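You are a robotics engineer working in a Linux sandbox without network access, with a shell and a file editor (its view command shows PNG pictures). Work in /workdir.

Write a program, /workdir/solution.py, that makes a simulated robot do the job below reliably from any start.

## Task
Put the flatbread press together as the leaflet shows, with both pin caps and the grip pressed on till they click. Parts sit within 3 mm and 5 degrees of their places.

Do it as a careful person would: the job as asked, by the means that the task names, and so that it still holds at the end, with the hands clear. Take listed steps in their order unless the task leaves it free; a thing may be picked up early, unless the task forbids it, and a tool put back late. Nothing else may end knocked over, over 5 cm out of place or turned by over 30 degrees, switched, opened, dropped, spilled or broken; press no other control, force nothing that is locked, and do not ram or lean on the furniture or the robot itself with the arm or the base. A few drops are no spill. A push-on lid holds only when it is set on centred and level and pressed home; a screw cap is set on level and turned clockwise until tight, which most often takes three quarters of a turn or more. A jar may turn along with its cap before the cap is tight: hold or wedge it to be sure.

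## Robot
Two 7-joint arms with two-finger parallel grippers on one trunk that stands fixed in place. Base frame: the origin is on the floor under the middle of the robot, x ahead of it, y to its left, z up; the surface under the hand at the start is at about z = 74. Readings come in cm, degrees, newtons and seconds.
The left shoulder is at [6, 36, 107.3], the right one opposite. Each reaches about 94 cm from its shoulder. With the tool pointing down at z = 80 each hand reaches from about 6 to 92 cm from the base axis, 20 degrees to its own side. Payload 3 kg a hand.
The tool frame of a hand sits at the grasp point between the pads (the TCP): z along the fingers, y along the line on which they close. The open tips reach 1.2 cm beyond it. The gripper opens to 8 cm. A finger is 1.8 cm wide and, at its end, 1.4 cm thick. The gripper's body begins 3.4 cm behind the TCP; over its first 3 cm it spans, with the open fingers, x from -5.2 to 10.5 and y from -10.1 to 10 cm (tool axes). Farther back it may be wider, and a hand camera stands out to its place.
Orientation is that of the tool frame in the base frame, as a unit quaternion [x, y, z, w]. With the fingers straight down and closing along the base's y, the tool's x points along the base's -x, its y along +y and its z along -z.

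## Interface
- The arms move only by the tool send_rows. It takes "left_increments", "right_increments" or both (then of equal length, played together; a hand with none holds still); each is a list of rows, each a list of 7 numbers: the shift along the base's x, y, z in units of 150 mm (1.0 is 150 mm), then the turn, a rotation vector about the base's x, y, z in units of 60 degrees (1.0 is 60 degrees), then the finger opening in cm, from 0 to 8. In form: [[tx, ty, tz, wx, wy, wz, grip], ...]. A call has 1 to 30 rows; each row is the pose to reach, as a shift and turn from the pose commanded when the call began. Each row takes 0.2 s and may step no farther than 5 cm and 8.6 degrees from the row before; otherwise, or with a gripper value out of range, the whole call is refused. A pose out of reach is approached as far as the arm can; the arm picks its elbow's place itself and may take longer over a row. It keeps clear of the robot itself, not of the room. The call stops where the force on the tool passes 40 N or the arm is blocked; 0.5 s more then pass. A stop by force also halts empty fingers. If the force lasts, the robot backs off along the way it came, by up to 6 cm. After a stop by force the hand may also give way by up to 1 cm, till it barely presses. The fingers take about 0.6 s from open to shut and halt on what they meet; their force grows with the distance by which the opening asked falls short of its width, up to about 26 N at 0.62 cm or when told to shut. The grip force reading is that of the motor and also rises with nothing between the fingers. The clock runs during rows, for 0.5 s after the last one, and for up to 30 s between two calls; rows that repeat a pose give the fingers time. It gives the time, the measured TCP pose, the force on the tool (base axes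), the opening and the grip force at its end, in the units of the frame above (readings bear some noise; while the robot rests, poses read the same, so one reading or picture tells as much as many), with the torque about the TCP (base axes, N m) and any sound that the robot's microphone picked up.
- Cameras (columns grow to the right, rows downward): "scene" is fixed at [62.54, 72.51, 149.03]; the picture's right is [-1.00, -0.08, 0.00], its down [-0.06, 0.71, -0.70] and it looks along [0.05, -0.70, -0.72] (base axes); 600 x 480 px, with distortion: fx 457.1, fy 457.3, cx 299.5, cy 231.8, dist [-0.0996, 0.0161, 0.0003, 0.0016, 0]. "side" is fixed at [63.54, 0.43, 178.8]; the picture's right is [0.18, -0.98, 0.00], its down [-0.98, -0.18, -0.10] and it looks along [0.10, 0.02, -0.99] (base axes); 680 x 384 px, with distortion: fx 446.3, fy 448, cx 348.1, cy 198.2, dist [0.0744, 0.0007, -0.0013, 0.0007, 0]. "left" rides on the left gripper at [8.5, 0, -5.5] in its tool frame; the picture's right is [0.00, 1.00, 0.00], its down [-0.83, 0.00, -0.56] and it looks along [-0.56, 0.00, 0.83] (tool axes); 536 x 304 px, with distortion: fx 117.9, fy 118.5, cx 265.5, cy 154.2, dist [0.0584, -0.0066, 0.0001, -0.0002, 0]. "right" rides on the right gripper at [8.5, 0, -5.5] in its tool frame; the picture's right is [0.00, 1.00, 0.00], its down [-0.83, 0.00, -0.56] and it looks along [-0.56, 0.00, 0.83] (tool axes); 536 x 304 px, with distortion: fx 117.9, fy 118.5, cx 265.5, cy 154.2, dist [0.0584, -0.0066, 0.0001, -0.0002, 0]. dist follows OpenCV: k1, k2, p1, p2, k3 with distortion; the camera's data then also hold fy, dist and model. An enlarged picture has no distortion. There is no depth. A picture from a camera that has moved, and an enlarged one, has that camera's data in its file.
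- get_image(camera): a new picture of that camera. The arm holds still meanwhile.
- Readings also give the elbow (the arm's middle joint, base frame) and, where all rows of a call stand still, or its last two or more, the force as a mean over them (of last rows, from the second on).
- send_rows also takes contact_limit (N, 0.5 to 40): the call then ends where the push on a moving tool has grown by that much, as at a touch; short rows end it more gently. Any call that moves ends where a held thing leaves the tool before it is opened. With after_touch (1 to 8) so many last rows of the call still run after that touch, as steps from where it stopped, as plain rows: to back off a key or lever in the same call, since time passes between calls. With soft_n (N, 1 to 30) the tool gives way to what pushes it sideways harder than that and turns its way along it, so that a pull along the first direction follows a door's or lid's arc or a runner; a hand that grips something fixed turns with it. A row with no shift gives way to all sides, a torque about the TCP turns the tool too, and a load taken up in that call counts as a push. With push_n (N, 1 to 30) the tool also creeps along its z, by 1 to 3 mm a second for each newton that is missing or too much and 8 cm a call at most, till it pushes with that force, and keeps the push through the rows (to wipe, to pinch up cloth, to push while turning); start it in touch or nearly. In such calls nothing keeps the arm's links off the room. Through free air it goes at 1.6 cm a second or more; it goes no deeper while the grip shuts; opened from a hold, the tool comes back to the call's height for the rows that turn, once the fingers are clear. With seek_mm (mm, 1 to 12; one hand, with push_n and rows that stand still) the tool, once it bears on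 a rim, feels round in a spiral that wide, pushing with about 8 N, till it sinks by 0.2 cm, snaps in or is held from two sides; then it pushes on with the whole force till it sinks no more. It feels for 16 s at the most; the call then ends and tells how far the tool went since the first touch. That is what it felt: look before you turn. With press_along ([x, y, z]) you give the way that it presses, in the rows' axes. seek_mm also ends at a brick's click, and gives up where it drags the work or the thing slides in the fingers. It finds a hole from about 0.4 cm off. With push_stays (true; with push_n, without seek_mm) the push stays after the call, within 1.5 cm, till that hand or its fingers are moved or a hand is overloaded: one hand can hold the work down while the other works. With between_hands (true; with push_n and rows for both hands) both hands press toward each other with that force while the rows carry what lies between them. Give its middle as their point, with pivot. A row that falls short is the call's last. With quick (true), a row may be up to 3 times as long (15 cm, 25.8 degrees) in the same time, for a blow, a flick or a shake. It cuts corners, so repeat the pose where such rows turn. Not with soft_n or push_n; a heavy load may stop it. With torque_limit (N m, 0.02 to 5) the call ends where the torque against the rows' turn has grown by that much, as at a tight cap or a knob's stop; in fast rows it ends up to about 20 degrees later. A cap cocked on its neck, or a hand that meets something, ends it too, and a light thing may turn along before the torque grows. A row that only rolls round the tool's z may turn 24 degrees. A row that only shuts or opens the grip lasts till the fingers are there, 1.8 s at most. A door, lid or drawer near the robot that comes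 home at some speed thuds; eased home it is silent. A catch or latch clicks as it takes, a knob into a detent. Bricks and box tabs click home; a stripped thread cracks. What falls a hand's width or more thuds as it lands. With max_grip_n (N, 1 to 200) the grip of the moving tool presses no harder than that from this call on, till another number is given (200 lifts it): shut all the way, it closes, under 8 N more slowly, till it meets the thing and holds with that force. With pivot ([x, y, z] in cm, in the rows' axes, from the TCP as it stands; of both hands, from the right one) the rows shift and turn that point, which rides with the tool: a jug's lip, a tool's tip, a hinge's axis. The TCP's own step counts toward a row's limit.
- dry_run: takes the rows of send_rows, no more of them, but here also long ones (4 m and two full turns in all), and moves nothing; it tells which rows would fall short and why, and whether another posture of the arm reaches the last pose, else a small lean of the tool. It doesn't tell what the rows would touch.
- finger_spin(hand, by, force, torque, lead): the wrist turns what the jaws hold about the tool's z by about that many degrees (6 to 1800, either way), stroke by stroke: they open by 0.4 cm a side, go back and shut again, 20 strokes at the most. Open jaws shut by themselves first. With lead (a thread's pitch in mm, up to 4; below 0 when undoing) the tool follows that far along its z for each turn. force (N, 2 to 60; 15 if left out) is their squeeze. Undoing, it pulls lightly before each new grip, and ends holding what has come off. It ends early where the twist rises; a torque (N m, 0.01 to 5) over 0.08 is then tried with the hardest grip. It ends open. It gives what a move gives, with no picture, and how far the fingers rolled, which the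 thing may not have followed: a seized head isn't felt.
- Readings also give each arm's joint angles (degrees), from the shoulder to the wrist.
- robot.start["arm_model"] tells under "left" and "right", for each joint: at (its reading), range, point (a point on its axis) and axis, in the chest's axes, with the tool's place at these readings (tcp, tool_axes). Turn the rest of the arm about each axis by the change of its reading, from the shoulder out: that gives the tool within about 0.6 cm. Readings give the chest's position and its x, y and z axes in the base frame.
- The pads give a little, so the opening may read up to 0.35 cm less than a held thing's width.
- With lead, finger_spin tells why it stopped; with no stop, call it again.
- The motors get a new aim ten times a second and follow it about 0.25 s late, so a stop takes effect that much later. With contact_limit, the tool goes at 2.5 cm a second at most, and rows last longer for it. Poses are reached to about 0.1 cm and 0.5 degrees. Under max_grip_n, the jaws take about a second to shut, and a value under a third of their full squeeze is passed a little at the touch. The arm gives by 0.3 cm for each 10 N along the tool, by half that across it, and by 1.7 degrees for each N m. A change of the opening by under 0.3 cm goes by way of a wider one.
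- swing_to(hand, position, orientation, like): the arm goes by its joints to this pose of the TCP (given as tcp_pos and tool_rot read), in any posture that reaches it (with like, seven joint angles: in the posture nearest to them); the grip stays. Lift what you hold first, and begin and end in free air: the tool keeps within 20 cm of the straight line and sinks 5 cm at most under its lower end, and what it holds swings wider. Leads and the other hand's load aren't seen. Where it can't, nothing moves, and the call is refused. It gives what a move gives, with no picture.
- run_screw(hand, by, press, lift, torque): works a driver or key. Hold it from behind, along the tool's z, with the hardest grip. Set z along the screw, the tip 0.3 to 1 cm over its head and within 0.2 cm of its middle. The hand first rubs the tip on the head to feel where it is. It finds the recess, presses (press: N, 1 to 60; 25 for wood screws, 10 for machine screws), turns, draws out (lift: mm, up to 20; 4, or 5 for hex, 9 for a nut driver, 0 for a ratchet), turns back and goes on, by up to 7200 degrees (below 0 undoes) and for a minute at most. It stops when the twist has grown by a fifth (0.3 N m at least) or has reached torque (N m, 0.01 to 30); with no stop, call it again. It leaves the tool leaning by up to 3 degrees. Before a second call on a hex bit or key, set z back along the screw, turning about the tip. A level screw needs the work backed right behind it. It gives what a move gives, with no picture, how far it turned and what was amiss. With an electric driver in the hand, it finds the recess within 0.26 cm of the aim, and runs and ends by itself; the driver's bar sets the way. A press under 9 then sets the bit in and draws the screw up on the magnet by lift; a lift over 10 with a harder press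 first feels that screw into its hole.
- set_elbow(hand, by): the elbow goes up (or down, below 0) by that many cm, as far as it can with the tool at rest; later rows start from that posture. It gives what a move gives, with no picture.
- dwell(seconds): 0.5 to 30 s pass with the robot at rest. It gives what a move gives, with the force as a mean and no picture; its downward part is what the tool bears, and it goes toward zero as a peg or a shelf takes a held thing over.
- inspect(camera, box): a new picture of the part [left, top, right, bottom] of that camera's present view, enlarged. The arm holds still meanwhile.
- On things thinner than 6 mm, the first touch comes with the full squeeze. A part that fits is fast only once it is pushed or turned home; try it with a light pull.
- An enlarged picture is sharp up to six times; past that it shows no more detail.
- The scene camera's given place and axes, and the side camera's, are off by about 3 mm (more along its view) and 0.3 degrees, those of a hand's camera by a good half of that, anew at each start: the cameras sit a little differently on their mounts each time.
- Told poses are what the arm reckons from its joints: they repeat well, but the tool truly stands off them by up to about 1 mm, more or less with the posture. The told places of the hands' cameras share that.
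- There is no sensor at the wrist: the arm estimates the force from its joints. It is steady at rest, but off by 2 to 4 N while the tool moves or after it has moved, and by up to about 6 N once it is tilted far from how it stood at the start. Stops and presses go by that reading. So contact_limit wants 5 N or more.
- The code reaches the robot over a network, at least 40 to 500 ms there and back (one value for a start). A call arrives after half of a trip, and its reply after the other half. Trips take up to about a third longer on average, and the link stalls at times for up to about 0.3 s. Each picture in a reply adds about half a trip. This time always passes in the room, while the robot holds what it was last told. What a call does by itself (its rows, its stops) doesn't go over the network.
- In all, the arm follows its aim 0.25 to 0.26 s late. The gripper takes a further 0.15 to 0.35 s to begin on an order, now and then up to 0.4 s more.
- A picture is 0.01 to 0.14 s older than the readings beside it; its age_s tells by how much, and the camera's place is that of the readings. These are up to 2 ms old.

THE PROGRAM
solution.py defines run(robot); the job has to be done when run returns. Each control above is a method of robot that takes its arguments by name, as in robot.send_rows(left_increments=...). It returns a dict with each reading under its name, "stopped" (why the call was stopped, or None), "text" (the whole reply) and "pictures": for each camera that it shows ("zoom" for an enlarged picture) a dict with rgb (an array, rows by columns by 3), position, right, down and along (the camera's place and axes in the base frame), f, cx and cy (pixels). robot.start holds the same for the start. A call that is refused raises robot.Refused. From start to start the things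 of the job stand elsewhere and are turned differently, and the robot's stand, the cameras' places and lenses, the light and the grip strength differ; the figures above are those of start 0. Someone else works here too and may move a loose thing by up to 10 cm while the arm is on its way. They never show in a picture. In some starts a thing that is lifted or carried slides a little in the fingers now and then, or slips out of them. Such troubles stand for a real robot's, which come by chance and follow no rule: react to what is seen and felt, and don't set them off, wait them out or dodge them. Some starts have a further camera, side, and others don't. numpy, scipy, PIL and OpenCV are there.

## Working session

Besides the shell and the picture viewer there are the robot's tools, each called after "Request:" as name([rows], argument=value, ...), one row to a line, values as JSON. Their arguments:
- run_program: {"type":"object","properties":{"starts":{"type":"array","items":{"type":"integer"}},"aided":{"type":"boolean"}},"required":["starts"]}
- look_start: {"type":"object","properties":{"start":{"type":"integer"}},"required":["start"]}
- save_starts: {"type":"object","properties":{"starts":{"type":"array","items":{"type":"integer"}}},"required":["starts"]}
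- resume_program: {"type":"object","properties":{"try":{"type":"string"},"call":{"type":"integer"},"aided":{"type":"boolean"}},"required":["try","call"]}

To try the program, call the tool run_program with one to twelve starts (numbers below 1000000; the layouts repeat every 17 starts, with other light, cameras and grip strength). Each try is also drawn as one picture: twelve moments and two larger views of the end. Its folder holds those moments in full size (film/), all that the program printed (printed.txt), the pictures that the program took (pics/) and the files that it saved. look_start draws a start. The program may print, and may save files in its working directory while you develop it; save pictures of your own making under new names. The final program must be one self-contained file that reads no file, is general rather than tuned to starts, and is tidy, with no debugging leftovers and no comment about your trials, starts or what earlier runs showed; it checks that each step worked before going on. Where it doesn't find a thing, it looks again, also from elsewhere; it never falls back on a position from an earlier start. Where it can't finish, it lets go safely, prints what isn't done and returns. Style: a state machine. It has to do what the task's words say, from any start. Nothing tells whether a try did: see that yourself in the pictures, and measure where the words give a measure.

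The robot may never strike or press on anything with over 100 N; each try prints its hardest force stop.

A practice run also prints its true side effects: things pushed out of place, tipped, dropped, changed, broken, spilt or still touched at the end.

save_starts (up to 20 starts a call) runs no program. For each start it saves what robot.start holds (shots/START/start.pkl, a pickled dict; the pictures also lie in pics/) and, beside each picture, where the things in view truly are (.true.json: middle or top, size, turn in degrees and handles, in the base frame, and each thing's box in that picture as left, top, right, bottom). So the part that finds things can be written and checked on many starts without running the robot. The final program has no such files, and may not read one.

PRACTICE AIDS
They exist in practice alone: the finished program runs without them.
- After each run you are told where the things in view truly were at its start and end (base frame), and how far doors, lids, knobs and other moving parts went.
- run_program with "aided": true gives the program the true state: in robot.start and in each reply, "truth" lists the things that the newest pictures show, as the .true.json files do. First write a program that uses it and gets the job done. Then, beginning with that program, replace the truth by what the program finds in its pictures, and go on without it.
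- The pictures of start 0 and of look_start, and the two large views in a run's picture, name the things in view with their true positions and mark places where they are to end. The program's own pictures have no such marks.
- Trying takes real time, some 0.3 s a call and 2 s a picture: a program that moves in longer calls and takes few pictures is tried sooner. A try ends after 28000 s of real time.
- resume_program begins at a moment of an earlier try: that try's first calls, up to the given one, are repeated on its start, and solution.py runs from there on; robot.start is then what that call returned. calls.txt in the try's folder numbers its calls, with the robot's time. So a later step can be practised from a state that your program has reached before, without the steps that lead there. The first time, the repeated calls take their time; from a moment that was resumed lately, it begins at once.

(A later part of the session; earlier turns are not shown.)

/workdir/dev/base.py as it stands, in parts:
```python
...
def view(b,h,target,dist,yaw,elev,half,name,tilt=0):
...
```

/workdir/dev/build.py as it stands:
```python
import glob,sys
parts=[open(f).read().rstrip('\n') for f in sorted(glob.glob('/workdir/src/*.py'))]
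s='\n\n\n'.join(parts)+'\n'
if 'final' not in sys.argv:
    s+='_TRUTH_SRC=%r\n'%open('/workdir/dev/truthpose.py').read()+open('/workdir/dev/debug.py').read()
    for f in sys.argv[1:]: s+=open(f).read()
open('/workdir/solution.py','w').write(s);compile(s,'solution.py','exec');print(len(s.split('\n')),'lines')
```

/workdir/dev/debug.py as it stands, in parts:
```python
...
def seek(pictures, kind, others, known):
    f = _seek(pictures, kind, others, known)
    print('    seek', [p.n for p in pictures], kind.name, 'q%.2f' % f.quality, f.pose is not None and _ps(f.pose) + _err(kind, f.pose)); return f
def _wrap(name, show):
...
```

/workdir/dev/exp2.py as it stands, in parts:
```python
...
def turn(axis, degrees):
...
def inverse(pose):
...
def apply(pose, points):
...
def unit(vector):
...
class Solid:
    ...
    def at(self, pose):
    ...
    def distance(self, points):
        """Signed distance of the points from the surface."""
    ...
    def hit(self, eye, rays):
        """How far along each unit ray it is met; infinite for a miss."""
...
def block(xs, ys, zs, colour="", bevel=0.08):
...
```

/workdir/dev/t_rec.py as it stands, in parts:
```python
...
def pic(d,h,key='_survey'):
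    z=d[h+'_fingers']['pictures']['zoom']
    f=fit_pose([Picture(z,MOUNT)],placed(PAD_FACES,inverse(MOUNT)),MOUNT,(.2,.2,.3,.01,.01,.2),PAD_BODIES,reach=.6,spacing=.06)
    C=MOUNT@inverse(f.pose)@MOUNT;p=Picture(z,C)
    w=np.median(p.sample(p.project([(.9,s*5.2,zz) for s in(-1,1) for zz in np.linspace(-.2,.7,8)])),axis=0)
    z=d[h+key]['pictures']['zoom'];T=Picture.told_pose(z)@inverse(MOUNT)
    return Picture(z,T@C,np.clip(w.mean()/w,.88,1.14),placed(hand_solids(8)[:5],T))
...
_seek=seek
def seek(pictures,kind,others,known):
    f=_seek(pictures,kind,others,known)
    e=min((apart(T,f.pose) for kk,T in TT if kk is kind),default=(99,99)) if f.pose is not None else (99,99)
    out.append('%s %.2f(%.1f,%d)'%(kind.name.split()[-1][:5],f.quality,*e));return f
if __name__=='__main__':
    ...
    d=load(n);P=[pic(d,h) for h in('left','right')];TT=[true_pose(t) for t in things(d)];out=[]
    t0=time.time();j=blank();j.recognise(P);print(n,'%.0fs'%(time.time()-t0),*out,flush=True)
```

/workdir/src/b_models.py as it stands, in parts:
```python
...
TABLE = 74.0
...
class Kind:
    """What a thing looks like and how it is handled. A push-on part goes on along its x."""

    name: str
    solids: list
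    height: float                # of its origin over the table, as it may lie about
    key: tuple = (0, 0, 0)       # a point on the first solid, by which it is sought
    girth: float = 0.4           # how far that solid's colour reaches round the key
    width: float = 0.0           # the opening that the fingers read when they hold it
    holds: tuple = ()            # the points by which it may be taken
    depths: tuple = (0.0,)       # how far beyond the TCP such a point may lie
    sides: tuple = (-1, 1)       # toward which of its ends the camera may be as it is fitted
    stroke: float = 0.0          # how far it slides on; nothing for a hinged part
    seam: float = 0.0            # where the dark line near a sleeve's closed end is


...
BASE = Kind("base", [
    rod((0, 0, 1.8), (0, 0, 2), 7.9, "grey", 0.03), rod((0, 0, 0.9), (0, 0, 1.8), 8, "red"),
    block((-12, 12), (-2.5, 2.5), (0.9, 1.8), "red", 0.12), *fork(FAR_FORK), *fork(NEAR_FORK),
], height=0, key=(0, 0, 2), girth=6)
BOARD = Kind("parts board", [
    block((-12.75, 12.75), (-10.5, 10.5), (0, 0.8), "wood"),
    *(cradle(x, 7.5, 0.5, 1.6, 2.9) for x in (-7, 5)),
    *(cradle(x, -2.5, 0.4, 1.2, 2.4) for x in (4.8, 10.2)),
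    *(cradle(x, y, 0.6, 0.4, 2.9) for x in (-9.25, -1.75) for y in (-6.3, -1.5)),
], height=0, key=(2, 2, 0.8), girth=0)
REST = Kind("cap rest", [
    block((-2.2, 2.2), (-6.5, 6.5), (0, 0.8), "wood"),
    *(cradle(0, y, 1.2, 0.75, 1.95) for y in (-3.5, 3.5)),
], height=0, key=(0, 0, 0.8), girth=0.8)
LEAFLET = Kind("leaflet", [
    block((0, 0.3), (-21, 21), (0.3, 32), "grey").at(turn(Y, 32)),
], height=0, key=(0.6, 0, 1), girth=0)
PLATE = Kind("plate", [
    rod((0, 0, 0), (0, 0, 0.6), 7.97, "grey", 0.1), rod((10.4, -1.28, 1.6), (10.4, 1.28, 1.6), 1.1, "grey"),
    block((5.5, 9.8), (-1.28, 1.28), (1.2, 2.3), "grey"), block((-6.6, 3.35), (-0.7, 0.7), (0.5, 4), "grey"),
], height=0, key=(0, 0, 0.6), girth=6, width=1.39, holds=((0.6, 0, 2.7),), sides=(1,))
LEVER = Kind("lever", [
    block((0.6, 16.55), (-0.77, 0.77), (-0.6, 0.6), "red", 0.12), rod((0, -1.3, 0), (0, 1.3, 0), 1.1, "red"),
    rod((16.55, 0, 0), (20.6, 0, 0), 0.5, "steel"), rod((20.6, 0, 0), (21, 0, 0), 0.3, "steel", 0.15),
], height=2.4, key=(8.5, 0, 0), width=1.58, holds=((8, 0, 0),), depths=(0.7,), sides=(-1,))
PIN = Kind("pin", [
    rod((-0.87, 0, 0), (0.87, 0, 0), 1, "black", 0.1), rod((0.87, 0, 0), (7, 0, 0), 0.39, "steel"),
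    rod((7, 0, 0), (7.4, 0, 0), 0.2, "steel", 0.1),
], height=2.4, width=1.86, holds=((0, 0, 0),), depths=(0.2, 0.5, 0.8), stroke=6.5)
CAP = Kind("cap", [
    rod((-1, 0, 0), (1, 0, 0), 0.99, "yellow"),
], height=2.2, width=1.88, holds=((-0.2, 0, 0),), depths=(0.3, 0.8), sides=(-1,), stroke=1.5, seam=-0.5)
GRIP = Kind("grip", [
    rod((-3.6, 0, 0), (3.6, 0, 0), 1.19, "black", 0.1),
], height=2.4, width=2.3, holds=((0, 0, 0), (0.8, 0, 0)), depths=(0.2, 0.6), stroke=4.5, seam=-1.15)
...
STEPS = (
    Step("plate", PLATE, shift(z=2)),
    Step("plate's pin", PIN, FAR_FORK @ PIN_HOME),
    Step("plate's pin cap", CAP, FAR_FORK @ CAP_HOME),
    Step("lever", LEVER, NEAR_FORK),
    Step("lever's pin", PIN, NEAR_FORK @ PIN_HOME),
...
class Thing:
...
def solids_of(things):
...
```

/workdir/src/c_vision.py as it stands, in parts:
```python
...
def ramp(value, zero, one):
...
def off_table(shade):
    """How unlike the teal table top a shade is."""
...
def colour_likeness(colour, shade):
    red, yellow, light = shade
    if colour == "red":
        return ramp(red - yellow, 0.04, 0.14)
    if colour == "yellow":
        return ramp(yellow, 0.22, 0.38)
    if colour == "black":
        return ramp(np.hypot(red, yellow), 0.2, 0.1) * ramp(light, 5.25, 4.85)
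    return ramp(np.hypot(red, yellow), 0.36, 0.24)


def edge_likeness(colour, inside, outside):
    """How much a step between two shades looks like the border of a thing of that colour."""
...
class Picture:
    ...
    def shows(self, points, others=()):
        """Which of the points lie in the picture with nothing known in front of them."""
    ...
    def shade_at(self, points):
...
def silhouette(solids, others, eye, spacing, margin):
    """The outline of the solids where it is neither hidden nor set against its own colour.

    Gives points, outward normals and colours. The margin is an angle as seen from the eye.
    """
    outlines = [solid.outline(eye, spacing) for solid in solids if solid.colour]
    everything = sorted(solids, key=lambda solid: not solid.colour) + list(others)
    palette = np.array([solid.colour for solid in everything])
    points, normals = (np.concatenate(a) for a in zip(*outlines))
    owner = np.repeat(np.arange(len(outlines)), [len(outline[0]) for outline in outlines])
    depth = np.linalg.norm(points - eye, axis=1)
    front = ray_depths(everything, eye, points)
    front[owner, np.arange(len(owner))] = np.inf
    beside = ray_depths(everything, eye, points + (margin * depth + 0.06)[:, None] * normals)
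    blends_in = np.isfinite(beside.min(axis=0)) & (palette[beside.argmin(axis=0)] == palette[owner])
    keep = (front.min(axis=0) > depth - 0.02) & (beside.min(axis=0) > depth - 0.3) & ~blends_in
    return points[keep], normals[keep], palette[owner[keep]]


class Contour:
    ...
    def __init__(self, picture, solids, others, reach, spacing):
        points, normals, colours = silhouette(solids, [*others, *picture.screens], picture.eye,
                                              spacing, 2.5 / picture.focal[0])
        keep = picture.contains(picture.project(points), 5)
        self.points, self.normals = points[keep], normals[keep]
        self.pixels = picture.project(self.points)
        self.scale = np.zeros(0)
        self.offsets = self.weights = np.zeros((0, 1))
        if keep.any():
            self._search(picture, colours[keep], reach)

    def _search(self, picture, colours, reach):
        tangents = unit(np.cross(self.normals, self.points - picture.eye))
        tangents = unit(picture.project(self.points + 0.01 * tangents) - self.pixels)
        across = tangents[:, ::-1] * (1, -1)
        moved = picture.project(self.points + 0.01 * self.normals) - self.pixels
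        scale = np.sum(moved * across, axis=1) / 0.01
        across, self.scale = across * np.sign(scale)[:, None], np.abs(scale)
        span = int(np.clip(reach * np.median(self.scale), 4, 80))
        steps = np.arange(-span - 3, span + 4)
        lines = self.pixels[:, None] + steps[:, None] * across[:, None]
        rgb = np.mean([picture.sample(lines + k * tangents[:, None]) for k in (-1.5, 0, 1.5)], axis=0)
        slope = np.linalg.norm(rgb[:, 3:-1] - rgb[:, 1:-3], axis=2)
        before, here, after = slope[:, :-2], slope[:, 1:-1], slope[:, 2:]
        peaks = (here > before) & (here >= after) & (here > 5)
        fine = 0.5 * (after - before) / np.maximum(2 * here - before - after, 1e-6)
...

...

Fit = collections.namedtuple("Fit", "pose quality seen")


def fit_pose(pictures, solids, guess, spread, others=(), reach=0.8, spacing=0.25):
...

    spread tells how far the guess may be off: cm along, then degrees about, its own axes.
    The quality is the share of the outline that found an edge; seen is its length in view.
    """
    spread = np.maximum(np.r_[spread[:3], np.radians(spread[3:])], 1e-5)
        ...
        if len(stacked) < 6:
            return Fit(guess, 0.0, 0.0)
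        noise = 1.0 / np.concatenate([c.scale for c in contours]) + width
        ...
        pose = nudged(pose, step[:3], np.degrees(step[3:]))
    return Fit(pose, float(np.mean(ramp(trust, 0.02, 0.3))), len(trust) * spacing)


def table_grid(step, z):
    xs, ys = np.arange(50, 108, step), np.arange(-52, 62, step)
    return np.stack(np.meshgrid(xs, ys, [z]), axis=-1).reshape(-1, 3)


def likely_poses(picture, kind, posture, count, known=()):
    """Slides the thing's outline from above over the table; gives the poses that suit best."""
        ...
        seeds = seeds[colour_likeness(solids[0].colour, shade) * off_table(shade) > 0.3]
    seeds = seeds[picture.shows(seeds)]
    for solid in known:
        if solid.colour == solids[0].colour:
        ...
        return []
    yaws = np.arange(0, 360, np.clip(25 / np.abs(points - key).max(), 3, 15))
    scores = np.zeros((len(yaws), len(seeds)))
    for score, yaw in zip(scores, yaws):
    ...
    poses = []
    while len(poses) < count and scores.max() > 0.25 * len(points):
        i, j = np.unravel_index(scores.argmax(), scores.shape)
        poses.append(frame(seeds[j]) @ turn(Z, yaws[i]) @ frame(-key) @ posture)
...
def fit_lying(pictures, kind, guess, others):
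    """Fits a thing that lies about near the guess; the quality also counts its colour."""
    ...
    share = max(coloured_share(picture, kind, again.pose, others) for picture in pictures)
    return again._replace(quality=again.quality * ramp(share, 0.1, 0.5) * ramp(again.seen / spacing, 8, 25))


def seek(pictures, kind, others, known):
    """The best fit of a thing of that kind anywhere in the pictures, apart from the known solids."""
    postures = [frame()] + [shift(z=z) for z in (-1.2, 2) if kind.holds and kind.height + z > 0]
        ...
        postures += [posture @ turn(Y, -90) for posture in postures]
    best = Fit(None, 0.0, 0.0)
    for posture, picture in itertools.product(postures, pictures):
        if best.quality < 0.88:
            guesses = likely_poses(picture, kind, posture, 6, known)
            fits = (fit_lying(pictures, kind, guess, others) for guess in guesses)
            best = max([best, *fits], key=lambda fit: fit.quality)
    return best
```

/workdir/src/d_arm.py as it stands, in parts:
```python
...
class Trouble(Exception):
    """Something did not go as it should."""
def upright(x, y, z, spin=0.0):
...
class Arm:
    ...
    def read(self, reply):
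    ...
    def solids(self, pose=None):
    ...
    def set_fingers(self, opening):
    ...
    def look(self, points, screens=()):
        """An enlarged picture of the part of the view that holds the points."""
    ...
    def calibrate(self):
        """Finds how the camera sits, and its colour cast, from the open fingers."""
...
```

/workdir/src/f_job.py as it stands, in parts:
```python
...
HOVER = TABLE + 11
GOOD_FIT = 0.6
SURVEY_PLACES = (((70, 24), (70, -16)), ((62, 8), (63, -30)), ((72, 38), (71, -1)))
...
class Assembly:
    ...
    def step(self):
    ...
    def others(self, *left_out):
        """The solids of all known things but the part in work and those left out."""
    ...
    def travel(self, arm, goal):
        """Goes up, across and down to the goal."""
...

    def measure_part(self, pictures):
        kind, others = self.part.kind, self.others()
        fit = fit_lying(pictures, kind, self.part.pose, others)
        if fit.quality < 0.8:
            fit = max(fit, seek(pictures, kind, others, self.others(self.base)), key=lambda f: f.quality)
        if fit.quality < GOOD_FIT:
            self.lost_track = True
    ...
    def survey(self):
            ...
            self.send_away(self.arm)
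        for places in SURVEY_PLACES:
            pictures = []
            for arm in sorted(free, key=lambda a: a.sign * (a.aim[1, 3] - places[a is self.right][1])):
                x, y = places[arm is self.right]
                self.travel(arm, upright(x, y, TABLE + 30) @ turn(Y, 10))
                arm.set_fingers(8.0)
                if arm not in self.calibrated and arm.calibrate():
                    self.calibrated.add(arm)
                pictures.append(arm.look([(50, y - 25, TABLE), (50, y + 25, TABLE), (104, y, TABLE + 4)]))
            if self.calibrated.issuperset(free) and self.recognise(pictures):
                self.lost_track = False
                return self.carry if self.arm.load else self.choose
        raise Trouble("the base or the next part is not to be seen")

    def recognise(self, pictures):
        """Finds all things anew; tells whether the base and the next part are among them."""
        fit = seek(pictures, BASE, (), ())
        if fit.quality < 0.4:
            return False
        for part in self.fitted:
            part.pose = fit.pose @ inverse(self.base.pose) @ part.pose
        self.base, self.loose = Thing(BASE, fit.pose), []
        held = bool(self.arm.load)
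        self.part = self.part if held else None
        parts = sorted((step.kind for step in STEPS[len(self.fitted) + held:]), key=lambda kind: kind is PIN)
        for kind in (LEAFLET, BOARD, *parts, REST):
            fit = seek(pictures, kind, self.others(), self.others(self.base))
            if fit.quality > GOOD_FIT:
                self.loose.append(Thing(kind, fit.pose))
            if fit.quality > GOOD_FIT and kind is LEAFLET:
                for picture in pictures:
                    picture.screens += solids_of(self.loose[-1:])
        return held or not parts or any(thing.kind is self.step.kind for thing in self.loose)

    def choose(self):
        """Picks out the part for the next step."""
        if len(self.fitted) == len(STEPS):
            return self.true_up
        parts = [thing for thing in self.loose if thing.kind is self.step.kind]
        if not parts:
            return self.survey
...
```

View /tmp/o.png

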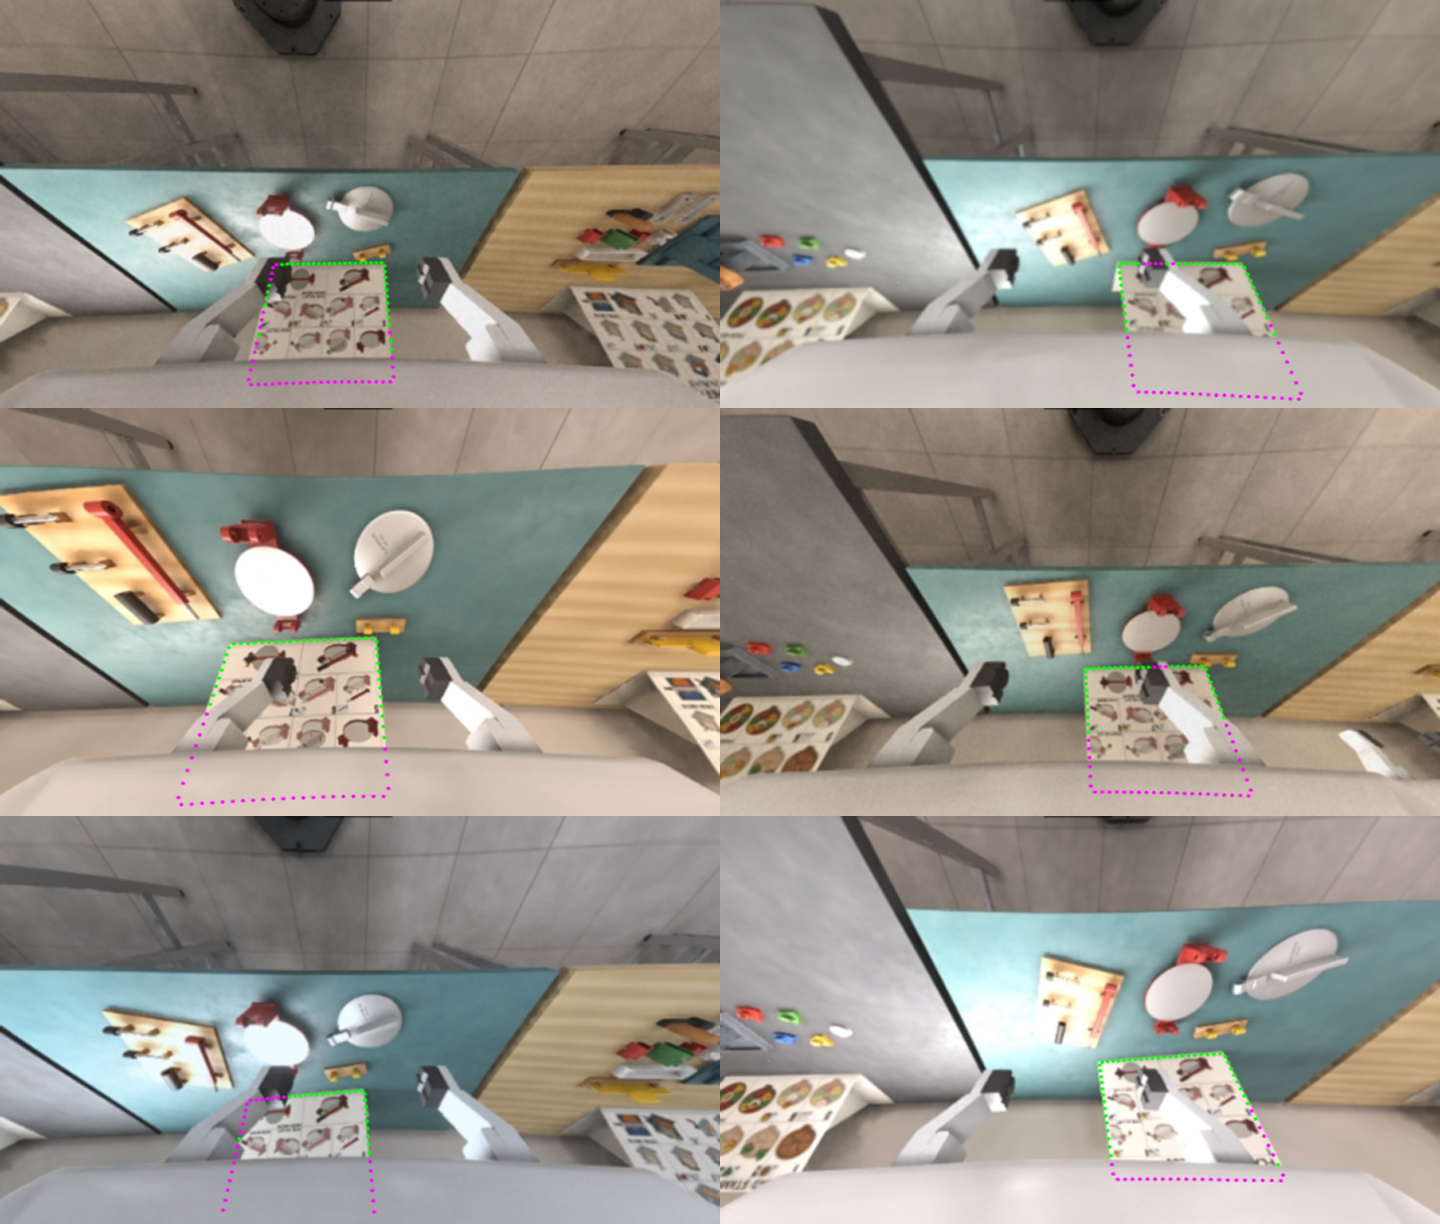

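```bash
cd /workdir && python3 - <<'EOF'
s=open('src/c_vision.py').read()
s=s.replace("ramp(light, 5.25, 4.85)","ramp(light, 5.45, 5.1)")
s=s.replace('''    blends_in = np.isfinite(beside.min(axis=0)) & (palette[beside.argmin(axis=0)] == palette[owner])
''','''    backdrop = palette[beside.argmin(axis=0)]
    blends_in = np.isfinite(beside.min(axis=0)) & ((backdrop == palette[owner]) | (backdrop == ""))
''')
s=s.replace('''        self.scale = np.zeros(0)
''','''        self.scale, self.across = np.zeros(0), np.zeros((0, 2))
''')
s=s.replace('''        across, self.scale = across * np.sign(scale)[:, None], np.abs(scale)
''','''        self.across, self.scale = across * np.sign(scale)[:, None], np.abs(scale)
''').replace("steps[:, None] * across[:, None]","steps[:, None] * self.across[:, None]")
s=s.replace('''Fit = collections.namedtuple("Fit", "pose quality seen")
''','''Fit = collections.namedtuple("Fit", "pose quality seen weakest", defaults=(None, 0.0, 0.0, 0.0))
COMPASS = np.array([(math.cos(a), math.sin(a)) for a in np.radians(range(0, 360, 15))])
''')
s=s.replace('''    The quality is the share of the outline that found an edge; seen is its length in view.
''','''    The quality is the share of the outline that found an edge, weakest that share on its
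    worst side, and seen the number of its points in view.
''')
s=s.replace("return Fit(guess, 0.0, 0.0)","return Fit(guess)").replace("Fit(None, 0.0, 0.0)","Fit()")
s=s.replace('''    return Fit(pose, float(np.mean(ramp(trust, 0.02, 0.3))), len(trust) * spacing)
''','''    found = ramp(trust, 0.02, 0.3)
    sides = COMPASS @ np.vstack([c.across for c in contours]).T > 0.7
    return Fit(pose, found.mean(), len(found), np.min((sides @ found + 0.5) / (sides.sum(axis=1) + 1)))
''')
old=s[s.index("    scores = np.zeros((len(yaws), len(seeds)))"):s.index("        i, j = np.unravel_index")]
new='''    sides = np.argmax(normals[:, :2] @ COMPASS[::6].T, axis=1)
    scores = np.zeros((len(yaws), len(seeds)))
    for score, yaw in zip(scores, yaws):
        inside, outside = (picture.shade_at(seeds[:, None] + apply(turn(Z, yaw), points - key + by * normals))
                           for by in (-0.9 * step, 0.2 + step))
        edges = off_table(inside)
        for colour in set(colours):
            own = colours == colour
            edges[:, own] *= edge_likeness(colour, inside[..., own], outside[..., own])
        score += np.exp(np.mean([np.log(edges[:, sides == side].mean(axis=1) + 0.05) for side in set(sides)], axis=0))
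    poses, enough = [], max(0.25, 0.6 * scores.max())
    while len(poses) < count and scores.max() > enough:
'''
s=s.replace(old,new)
s=s.replace('''    return again._replace(quality=again.quality * ramp(share, 0.1, 0.5) * ramp(again.seen / spacing, 8, 25))
''','''    doubts = ramp(share, 0.1, 0.5) * ramp(again.seen, 8, 25) * ramp(again.weakest, -0.1, 0.4)
    return again._replace(quality=again.quality * doubts)
''')
open('src/c_vision.py','w').write(s)
s=open('src/b_models.py').read()
s=s.replace('''    block((0, 0.3), (-21, 21), (0.3, 32), "grey").at(turn(Y, 32)),
''','''    block((0, 0.3), (-21, 21), zs, colour).at(turn(Y, 32)) for zs, colour in (((0.3, 10), "grey"), ((10, 32), ""))
''')
open('src/b_models.py','w').write(s)
s=open('src/f_job.py').read()
s=s.replace("Fit(None, 0.0, 0.0)","Fit()")
open('src/f_job.py','w').write(s)
s=open('dev/t_rec.py').read()
s=s.replace("z=d[h+key]['pictures']['zoom'];","z=d[h+key]['pictures']['zoom'] if key else d['start']['pictures'][h];")
s=s.replace("    f=_seek(pictures,kind,others,known)","    t0=time.time();f=_seek(W if kind is LEAFLET else pictures,kind,others,known)")
s=s.replace("'%s %.2f(%.1f,%d)'%(kind.name.split()[-1][:5],f.quality,*e)","'%s %.2f/%.1f(%.1f,%d)%.0fs'%(kind.name.split()[-1][:4],f.quality,f.weakest,*e,time.time()-t0)")
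s=s.replace("out=[]\n","out=[];W=[pic(d,h,None) for h in('left','right')]\n")
open('dev/t_rec.py','w').write(s)
EOF
(python3 dev/t_rec.py 17 18 19 20 21 22 23 24 25 > /tmp/r1 & python3 dev/t_rec.py 26 27 28 29 30 31 32 33 > /tmp/r2; wait; cat /tmp/r1 /tmp/r2)
```

```text
17 53s base 0.72/0.6(0.4,0)3s leaf 1.00/0.5(99.0,99)2s boar 0.87/0.6(0.4,0)3s plat 1.00/1.0(0.3,1)1s cap 0.98/0.9(0.5,179)0s leve 0.85/0.5(0.5,0)2s cap 0.97/0.9(0.6,3)0s grip 0.98/0.8(1.0,179)3s pin 0.93/0.6(0.4,2)9s pin 0.77/0.5(0.7,2)28s rest 0.79/0.5(0.2,0)2s
18 43s base 0.80/0.6(0.1,0)3s leaf 0.99/0.5(0.0,0)2s boar 0.89/0.5(0.1,0)1s plat 1.00/1.0(0.2,0)1s cap 1.00/1.0(0.2,5)0s leve 0.92/0.7(0.1,0)1s cap 0.95/0.7(1.8,178)0s grip 0.82/0.5(0.6,4)10s pin 0.93/0.8(2.4,0)11s pin 0.88/0.5(1.9,6)11s rest 0.88/0.8(0.3,176)2s
19 41s base 0.75/0.6(0.1,0)2s leaf 1.00/0.5(99.0,99)2s boar 0.80/0.5(0.2,179)2s plat 1.00/1.0(0.2,0)1s cap 1.00/1.0(1.8,179)0s leve 0.92/0.8(0.3,0)0s cap 1.00/1.0(0.5,179)0s grip 0.97/0.8(0.6,2)2s pin 0.95/0.6(0.5,9)8s pin 0.83/0.7(0.3,11)21s rest 0.82/0.6(0.2,179)2s
20 33s base 0.81/0.7(0.1,0)3s leaf 0.61/0.3(99.0,99)2s boar 0.97/0.9(0.1,0)2s plat 0.94/0.8(0.1,1)1s cap 1.00/0.9(1.6,179)0s leve 0.98/0.9(0.1,0)0s cap 0.99/0.9(0.1,168)0s grip 1.00/1.0(0.2,179)1s pin 0.98/0.8(1.5,1)11s pin 0.94/0.6(0.2,2)11s rest 0.90/0.7(0.2,179)1s
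21 34s base 0.78/0.6(0.1,0)3s leaf 1.00/0.5(0.3,0)2s boar 0.95/0.5(0.0,179)2s plat 1.00/1.0(0.2,1)1s cap 0.97/0.9(0.3,177)0s leve 0.98/0.9(0.3,0)0s cap 0.98/0.9(0.9,170)1s grip 1.00/1.0(0.3,0)1s pin 0.94/0.7(0.1,1)11s pin 0.93/0.6(0.4,4)11s rest 0.90/0.7(0.2,179)1s
22 34s base 0.79/0.6(0.2,0)3s leaf 1.00/0.5(0.2,0)1s boar 0.95/0.5(0.2,179)3s plat 1.00/1.0(0.1,2)1s cap 1.00/1.0(0.5,177)0s leve 0.96/0.8(0.2,0)1s cap 1.00/1.0(0.5,179)0s grip 1.00/0.9(0.4,1)3s pin 0.99/0.5(2.0,2)10s pin 0.99/0.5(2.4,5)10s rest 0.83/0.6(0.3,179)2s
23 40s base 0.81/0.7(0.1,0)3s leaf 0.99/0.5(0.4,0)2s boar 0.96/0.5(0.1,0)1s plat 0.99/0.9(0.2,1)1s cap 1.00/1.0(2.3,179)0s leve 0.98/0.9(0.1,0)0s cap 1.00/1.0(0.1,178)0s grip 0.98/0.9(0.2,179)2s pin 0.95/0.7(0.3,3)14s pin 0.93/0.6(0.2,2)14s rest 0.88/0.7(0.3,179)3s
24 32s base 0.79/0.6(0.2,0)3s leaf 0.65/0.5(99.0,99)2s boar 0.99/1.0(0.2,0)2s plat 0.51/0.4(51.7,53)3s cap 1.00/1.0(0.4,179)0s leve 0.93/0.6(0.2,2)0s cap 0.99/1.0(0.5,176)0s grip 0.88/0.7(0.5,1)2s pin 1.00/0.9(1.4,4)9s pin 0.98/0.8(0.9,5)8s rest 0.85/0.5(0.4,179)1s
25 34s base 0.78/0.6(0.2,0)2s leaf 0.97/0.5(0.7,0)1s boar 0.92/0.5(0.2,0)1s plat 0.97/0.9(0.2,2)1s cap 1.00/1.0(0.3,176)0s leve 0.95/0.7(0.2,0)0s cap 1.00/1.0(0.2,178)0s grip 0.97/0.8(0.5,179)3s pin 1.00/0.9(1.6,2)12s pin 0.93/0.6(0.5,6)11s rest 0.89/0.7(0.2,0)1s
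26 45s base 0.76/0.6(0.2,0)2s leaf 0.98/0.5(0.6,0)2s boar 0.93/0.8(0.2,179)3s plat 1.00/1.0(0.2,2)1s cap 0.98/0.9(0.3,0)0s leve 0.91/0.7(0.9,2)1s cap 0.94/0.9(0.3,14)0s grip 0.87/0.6(0.4,5)10s pin 0.99/0.8(2.4,3)11s pin 0.99/0.9(2.1,1)12s rest 0.90/0.7(0.1,0)1s
27 28s base 0.82/0.7(0.2,0)2s leaf 1.00/0.5(0.7,1)2s boar 0.97/0.9(0.2,179)1s plat 0.96/0.9(0.2,1)1s cap 1.00/0.9(0.8,174)0s leve 0.98/1.0(0.1,0)0s cap 1.00/0.9(2.0,176)0s grip 0.99/0.9(0.4,179)1s pin 0.97/0.8(0.5,1)9s pin 0.94/0.7(0.6,2)9s rest 0.92/0.8(0.1,0)1s
28 34s base 0.77/0.7(0.1,0)3s leaf 0.98/0.5(0.7,0)1s boar 0.91/0.5(0.2,0)3s plat 1.00/1.0(0.1,2)1s cap 0.98/0.9(0.3,179)0s leve 0.90/0.7(0.7,2)1s cap 0.95/0.8(0.3,176)0s grip 0.99/0.9(0.7,1)3s pin 1.00/0.8(2.0,1)10s pin 0.98/0.8(2.1,1)10s rest 0.79/0.4(0.3,179)2s
29 50s base 0.73/0.6(0.2,0)2s leaf 0.99/0.5(0.6,0)2s boar 0.58/0.3(0.1,179)3s plat 0.98/0.9(0.2,2)1s cap 0.97/0.9(0.3,9)0s leve 0.72/0.4(0.4,0)2s cap 0.91/0.7(0.3,17)1s grip 0.58/0.2(0.4,179)6s pin 0.95/0.9(0.5,7)7s pin 0.82/0.6(3.2,4)23s rest 0.95/0.9(0.4,0)2s
30 41s base 0.68/0.5(0.1,0)2s leaf 0.99/0.5(99.0,99)1s boar 0.87/0.5(0.2,179)3s plat 0.99/0.9(0.1,0)1s cap 0.98/0.9(0.5,179)0s leve 0.86/0.6(0.3,0)2s cap 0.98/0.9(0.4,5)0s grip 0.90/0.5(1.3,0)5s pin 1.00/0.5(1.9,5)8s pin 0.99/0.9(2.6,3)17s rest 0.77/0.6(0.1,179)2s
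31 38s base 0.78/0.6(0.2,0)3s leaf 1.00/0.5(99.0,99)2s boar 0.90/0.5(0.2,0)2s plat 0.97/0.9(0.2,1)1s cap 0.93/0.8(0.3,2)0s leve 0.85/0.7(0.2,0)2s cap 0.93/0.7(0.3,179)0s grip 0.91/0.5(0.5,5)2s pin 1.00/0.5(2.1,1)12s pin 0.98/0.5(2.3,3)12s rest 0.91/0.8(0.2,179)1s
32 52s base 0.76/0.6(0.2,0)2s leaf 0.98/0.5(0.6,0)2s boar 0.80/0.5(0.2,0)3s plat 0.98/0.9(0.1,0)1s cap 0.95/0.9(0.4,161)1s leve 0.90/0.7(0.3,0)1s cap 0.91/0.7(0.7,5)0s grip 0.92/0.7(0.6,179)3s pin 1.00/0.8(1.9,2)10s pin 0.88/0.7(1.8,7)29s rest 0.95/0.9(0.1,0)1s
33 43s base 0.77/0.7(0.2,0)3s leaf 0.89/0.5(0.4,179)2s boar 0.93/0.8(0.1,179)3s plat 0.99/1.0(0.3,2)1s cap 1.00/1.0(0.4,169)0s leve 0.97/0.8(0.2,0)1s cap 0.98/0.9(0.3,6)0s grip 0.93/0.8(0.4,179)4s pin 1.00/0.5(2.3,3)13s pin 0.99/0.8(2.2,2)13s rest 0.76/0.4(0.3,0)2s
```

```bash
cd /workdir && python3 - <<'EOF'
s=open('src/c_vision.py').read()
s=s.replace('''    seeds = seeds[picture.shows(seeds)]
''','''    ring = picture.shade_at(seeds[:, None] + 1.7 * size * COMPASS[::2] @ (X, Y))
    stands_out = edge_likeness(solids[0].colour, picture.shade_at(seeds[:, None]), ring).mean(axis=1) > 0.4
    seeds = seeds[stands_out & picture.shows(seeds)]
''')
s=s.replace("yaws = np.arange(0, 360, np","yaws = np.arange(-kind.turns, kind.turns, np")
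open('src/c_vision.py','w').write(s)
s=open('src/b_models.py').read()
s=s.replace('''    width: float = 0.0 ''','''    turns: float = 180           # how far either way it may be turned from the base's x
    width: float = 0.0 ''')
s=s.replace("key=(0.6, 0, 1), girth=0)","key=(0.6, 0, 1), girth=0, turns=50)")
s=s.replace("key=(2, 2, 0.8), girth=0)","key=(2, 2, 0.8), girth=0, turns=90)")
open('src/b_models.py','w').write(s)
s=open('dev/t_rec.py').read()
s=s.replace("j.recognise(P);","j.recognise(P);out.append('FALSE');[out.append('%.2f'%_seek(P,k,j.others(),j.others(j.base)).quality) for k in (PLATE,LEVER,PIN,CAP,GRIP)];")
s=s.replace("'%s %.2f/%.1f(%.1f,%d)%.0fs'%(kind.name.split()[-1][:4],f.quality,f.weakest,*e,time.time()-t0)","'%s %.2f(%.1f)'%(kind.name.split()[-1][:3],f.quality,e[0])")
open('dev/t_rec.py','w').write(s)
EOF
(python3 dev/t_rec.py 17 18 19 20 21 22 23 24 25 > /tmp/r1 & python3 dev/t_rec.py 26 27 28 29 30 31 32 33 > /tmp/r2; wait; cat /tmp/r1 /tmp/r2)
```

```text
17 39s bas 0.72(0.4) lea 1.00(99.0) boa 0.87(0.4) pla 1.00(0.3) cap 0.98(0.5) lev 0.85(0.5) cap 0.97(0.6) gri 0.98(1.0) pin 0.94(0.4) pin 0.77(0.6) res 0.79(0.2) FALSE 0.86 0.05 0.58 0.73 0.64
18 44s bas 0.80(0.1) lea 0.99(0.0) boa 0.89(0.1) pla 1.00(0.2) cap 1.00(0.2) lev 0.92(0.1) cap 0.95(1.8) gri 0.82(0.6) pin 0.93(2.4) pin 0.80(2.5) res 0.88(0.3) FALSE 0.85 0.11 0.56 0.48 0.41
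19 32s bas 0.75(0.1) lea 1.00(99.0) boa 0.80(0.2) pla 1.00(0.2) cap 1.00(1.8) lev 0.90(0.3) cap 1.00(0.5) gri 0.97(0.7) pin 0.96(0.6) pin 0.94(2.6) res 0.82(0.2) FALSE 0.84 0.01 0.80 0.00 0.53
20 29s bas 0.81(0.1) lea 0.98(99.0) boa 0.97(0.1) pla 0.94(0.1) cap 1.00(1.6) lev 0.98(0.1) cap 0.99(0.1) gri 1.00(0.2) pin 0.94(0.4) pin 0.94(0.2) res 0.90(0.2) FALSE 0.81 0.07 0.52 0.00 0.87
21 30s bas 0.78(0.1) lea 1.00(0.3) boa 0.95(0.0) pla 1.00(0.2) cap 0.97(0.3) lev 0.97(0.3) cap 0.98(0.9) gri 1.00(0.3) pin 0.93(0.6) pin 0.91(0.4) res 0.90(0.2) FALSE 0.82 0.01 0.76 0.00 0.85
22 25s bas 0.79(0.2) lea 1.00(0.2) boa 0.95(0.2) pla 1.00(0.1) cap 1.00(0.5) lev 0.97(0.2) cap 1.00(0.5) gri 1.00(0.4) pin 0.98(2.1) pin 0.98(2.2) res 0.83(0.3) FALSE 0.94 0.16 0.53 0.04 1.00
23 38s bas 0.81(0.1) lea 0.99(0.4) boa 0.96(0.1) pla 0.99(0.2) cap 1.00(2.3) lev 0.98(0.1) cap 1.00(0.1) gri 0.98(0.2) pin 0.95(0.4) pin 0.93(0.2) res 0.88(0.3) FALSE 0.85 0.09 0.48 0.00 0.56
24 32s bas 0.79(0.2) lea 0.97(99.0) boa 0.97(0.2) pla 1.00(0.3) cap 1.00(0.4) lev 0.96(0.1) cap 0.99(0.5) gri 0.90(0.3) pin 1.00(1.4) pin 0.98(0.9) res 0.82(0.4) FALSE 0.84 0.05 0.59 0.62 0.77
25 35s bas 0.78(0.2) lea 0.97(0.7) boa 0.92(0.2) pla 0.97(0.2) cap 1.00(0.3) lev 0.95(0.2) cap 1.00(0.2) gri 0.97(0.5) pin 1.00(1.6) pin 0.93(0.5) res 0.89(0.2) FALSE 0.89 0.12 0.62 0.83 0.37
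26 34s bas 0.76(0.2) lea 0.98(0.6) boa 0.92(0.2) pla 1.00(0.2) cap 0.98(0.3) lev 0.90(0.9) cap 0.94(0.3) gri 0.90(0.6) pin 1.00(2.1) pin 1.00(2.3) res 0.90(0.1) FALSE 0.85 0.00 0.86 0.86 0.87
27 29s bas 0.82(0.2) lea 1.00(0.7) boa 0.97(0.2) pla 0.96(0.2) cap 1.00(0.8) lev 0.98(0.1) cap 1.00(2.0) gri 0.99(0.3) pin 0.94(0.6) pin 0.92(0.4) res 0.92(0.1) FALSE 0.88 0.05 0.33 0.90 0.39
28 32s bas 0.77(0.1) lea 0.96(1.2) boa 0.91(0.2) pla 1.00(0.1) cap 0.98(0.3) lev 0.90(0.7) cap 0.95(0.3) gri 0.99(0.7) pin 1.00(2.0) pin 0.97(2.1) res 0.79(0.3) FALSE 0.79 0.04 0.40 0.80 0.98
29 37s bas 0.73(0.2) lea 0.99(0.6) boa 0.58(0.1) pla 0.98(0.2) cap 0.97(0.3) lev 0.72(0.4) cap 0.91(0.3) gri 0.58(0.4) pin 0.95(0.5) pin 0.82(3.3) res 0.95(0.4) FALSE 0.76 0.03 0.63 0.99 0.58
30 32s bas 0.68(0.1) lea 0.99(99.0) boa 0.87(0.2) pla 0.99(0.1) cap 0.98(0.5) lev 0.85(0.3) cap 0.98(0.4) gri 0.92(1.4) pin 1.00(2.0) pin 0.99(2.7) res 0.77(0.1) FALSE 0.71 0.04 0.98 0.09 0.72
31 34s bas 0.78(0.2) lea 1.00(99.0) boa 0.90(0.2) pla 0.97(0.2) cap 0.93(0.3) lev 0.85(0.2) cap 0.93(0.3) gri 0.91(0.5) pin 0.98(2.3) pin 0.90(2.6) res 0.91(0.2) FALSE 0.84 0.04 0.99 0.84 0.62
32 37s bas 0.76(0.2) lea 0.98(0.6) boa 0.80(0.2) pla 0.98(0.1) cap 0.95(0.4) lev 0.90(0.3) cap 0.91(0.7) gri 0.92(0.6) pin 1.00(1.9) pin 0.87(1.7) res 0.95(0.1) FALSE 0.74 0.05 0.54 0.20 0.90
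33 36s bas 0.77(0.2) lea 0.60(3.5) boa 0.93(0.1) pla 0.99(0.3) cap 1.00(0.4) lev 0.94(0.2) cap 0.98(0.3) gri 0.92(0.6) pin 1.00(1.8) pin 1.00(1.1) res 0.76(0.3) FALSE 0.72 0.12 0.86 0.57 0.85
```

```bash
cd /workdir && python3 - <<'EOF'
s=open('src/c_vision.py').read()
s=s.replace('''    seeds = seeds[stands_out & picture.shows(seeds)]
    for solid in known:
        if solid.colour == solids[0].colour:
            seeds = seeds[np.isinf(solid.hit(picture.eye, unit(seeds - picture.eye)))]
''','''    seeds = seeds[stands_out & picture.shows(seeds) & unexplained(picture, kind, seeds, known)]
''')
s=s.replace('''def likely_poses(''','''def unexplained(picture, kind, points, known):
    """Which of the points are not in line with a known solid of the kind's main colour."""
    free = np.ones(len(points), bool)
    for solid in known:
        if solid.colour == kind.solids[0].colour:
            free &= np.isinf(solid.hit(picture.eye, unit(points - picture.eye)))
    return free


def likely_poses(''')
s=s.replace('''            fits = (fit_lying(pictures, kind, guess, others) for guess in guesses)
''','''            fits = (fit_lying(pictures, kind, guess, others) for guess in guesses)
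            fits = (fit for fit in fits if unexplained(picture, kind, apply(fit.pose, [kind.key]), known).all())
''')
open('src/c_vision.py','w').write(s)
s=open('dev/t_rec.py').read()
s=s.replace("[out.append('%.2f'%_seek(P,k,j.others(),j.others(j.base)).quality) for k in (PLATE,LEVER,PIN,CAP,GRIP)]","[out.append('%.2f'%f.quality+(str(f.pose[:3,3].round()) if f.quality>.5 else '')) for k in (PLATE,PIN,CAP,GRIP) for f in [_seek(P,k,j.others(),j.others())]]")
s=s.replace("*out,flush","*[o for o in out if 'FALSE' in out[:out.index(o)] or '0.5' in o[:7] or '0.6' in o[:7]],flush")
open('dev/t_rec.py','w').write(s)
EOF
(python3 dev/t_rec.py 17 18 19 20 21 22 23 24 25 > /tmp/r1 & python3 dev/t_rec.py 26 27 28 29 30 31 32 33 > /tmp/r2; wait; cat /tmp/r1 /tmp/r2)
```

```text
17 38s 0.45 0.58[81. 11. 74.] 0.00 0.64[50. 18. 79.]
18 42s 0.46 0.43 0.00 0.41
19 38s 0.49 0.35 0.00 0.53[ 61. -50.  79.]
20 36s 0.36 0.49 0.00 0.87[ 49. -12.  77.]
21 37s 0.38 0.76[79. -6. 74.] 0.00 0.85[ 82. -18.  75.]
22 33s 0.35 0.53[91. 18. 77.] 0.00 1.00[ 49. -11.  76.]
23 43s 0.42 0.39 0.00 0.56[ 80. -17.  74.]
24 36s 0.37 0.59[80.  7. 76.] 0.00 0.77[ 50. -12.  79.]
25 41s 0.37 0.62[80.  7. 75.] 0.00 0.37
26 33s 0.41 0.31 0.18 0.73[93. 10. 76.]
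27 27s 0.42 0.33 0.00 0.32
28 36s 0.36 0.40 0.00 0.84[ 94. -19.  77.]
29 44s boa 0.58(0.1) gri 0.58(0.4) 0.45 0.63[ 84. -28.  79.] 0.00 0.58[ 83. -28.  77.]
30 39s bas 0.68(0.1) 0.64[ 79. -21.  72.] 0.39 0.06 0.72[50. 18. 78.]
31 44s 0.53[ 80. -18.  75.] 0.45 0.23 0.62[ 49. -12.  77.]
32 41s 0.55[ 81. -24.  74.] 0.52[ 66. -27.  77.] 0.04 0.68[49. 16. 77.]
33 41s lea 0.60(3.5) 0.45 0.45 0.23 0.85[ 49. -12.  77.]
```

```bash
cd /workdir && python3 - <<'EOF'
s=open('src/c_vision.py').read()
s=s.replace("np.arange(50, 108, step)","np.arange(52, 108, step)")
s=s.replace('''def seek(pictures, kind, others, known):
    """The best fit of a thing of that kind anywhere in the pictures, apart from the known solids."""''','''def seek(pictures, kind, others, known):
    """The best fit of a thing of that kind anywhere on the table, apart from the known solids."""''')
s=s.replace("itertools.product(postures, pictures)","itertools.product(postures, pictures[::-2])")
open('src/c_vision.py','w').write(s)
s=open('src/f_job.py').read()
old=s[s.index("        for places in SURVEY_PLACES:"):s.index("    def choose(self)")]
new='''        for places in SURVEY_PLACES:
            near, far = [], []
            for arm in sorted(free, key=lambda a: a.sign * (a.aim[1, 3] - places[a is self.right][1])):
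                x, y = places[arm is self.right]
                for aside in (-5 * arm.sign, 5 * arm.sign):
                    self.travel(arm, upright(x, y + aside, TABLE + 30) @ turn(Y, 10))
                    if arm.opening < 8:
                        arm.set_fingers(8.0)
                    if arm not in self.calibrated and arm.calibrate():
                        self.calibrated.add(arm)
                    near.append(arm.look([(52, y - 24, TABLE), (52, y + 24, TABLE), (98, y, TABLE + 3)]))
                far.append(arm.look([(85, -35, TABLE), (85, 45, TABLE), (115, 0, TABLE + 10)]))
            if self.calibrated.issuperset(free) and self.recognise(near, far):
                self.lost_track = False
                return self.carry if self.arm.load else self.choose
        raise Trouble("the base or the next part is not to be seen")

    def recognise(self, near, far):
        """Finds all things anew; tells whether the base and the next part are among them."""
        self.loose = []
        fit = seek(far, LEAFLET, (), ())
        if fit.quality > 0.75:
            self.loose.append(Thing(LEAFLET, fit.pose))
        for picture in near:
            picture.screens += solids_of(self.loose)
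        fit = seek(near, BASE, (), ())
        if fit.quality < 0.4:
            return False
        for part in self.fitted:
            part.pose = fit.pose @ inverse(self.base.pose) @ part.pose
        self.base = Thing(BASE, fit.pose)
        held = bool(self.arm.load)
        self.part = self.part if held else None
        parts = sorted((step.kind for step in STEPS[len(self.fitted) + held:]), key=lambda kind: kind is PIN)
        for kind in (*parts, BOARD, REST):
            fit = self.search(near, kind)
            if fit.quality > GOOD_FIT:
                self.loose.append(Thing(kind, self.under_parts(fit.pose) if kind is BOARD else fit.pose))
        return held or not parts or any(thing.kind is self.step.kind for thing in self.loose)

    def under_parts(self, pose):
        """The board's pose, turned the way round that puts its cradles under the parts."""
        def gap(pose):
            middles = apply(pose, [solid.pose[:3, 3] for solid in BOARD.solids[1:]])
            return np.min([solid.distance(middles) for solid in self.others()], axis=0).clip(0, 3).sum()

        return min(pose, pose @ turn(Z, 180), key=gap)

'''
s=s.replace(old,new)
s=s.replace('''    def measure_part(self, pictures):
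        kind, others = self.part.kind, self.others()
        fit = fit_lying(pictures, kind, self.part.pose, others)
        if fit.quality < 0.8:
            fit = max(fit, seek(pictures, kind, others, self.others(self.base)), key=lambda f: f.quality)
''','''    def search(self, pictures, kind):
        """Seeks a thing that is not yet known, and a part on the base if it is nowhere else."""
        fit = seek(pictures, kind, self.others(), self.others())
        if fit.quality < GOOD_FIT and kind in (PLATE, LEVER):
            fit = seek(pictures, kind, self.others(), self.others(self.base))
        return fit

    def measure_part(self, pictures):
        kind = self.part.kind
        fit = fit_lying(pictures, kind, self.part.pose, self.others())
        if fit.quality < 0.75:
            fit = max(fit, self.search(pictures, kind), key=lambda f: f.quality)
''')
s=s.replace("GOOD_FIT = 0.6","GOOD_FIT = 0.55")
open('src/f_job.py','w').write(s)
s=open('dev/debug.py').read()
s=s.replace("print('    seek', [p.n for p in pictures],","print('    seek', 'v%d' % pictures[-1].n,")
open('dev/debug.py','w').write(s)
EOF
python3 dev/build.py
```

```text
1456 lines
```

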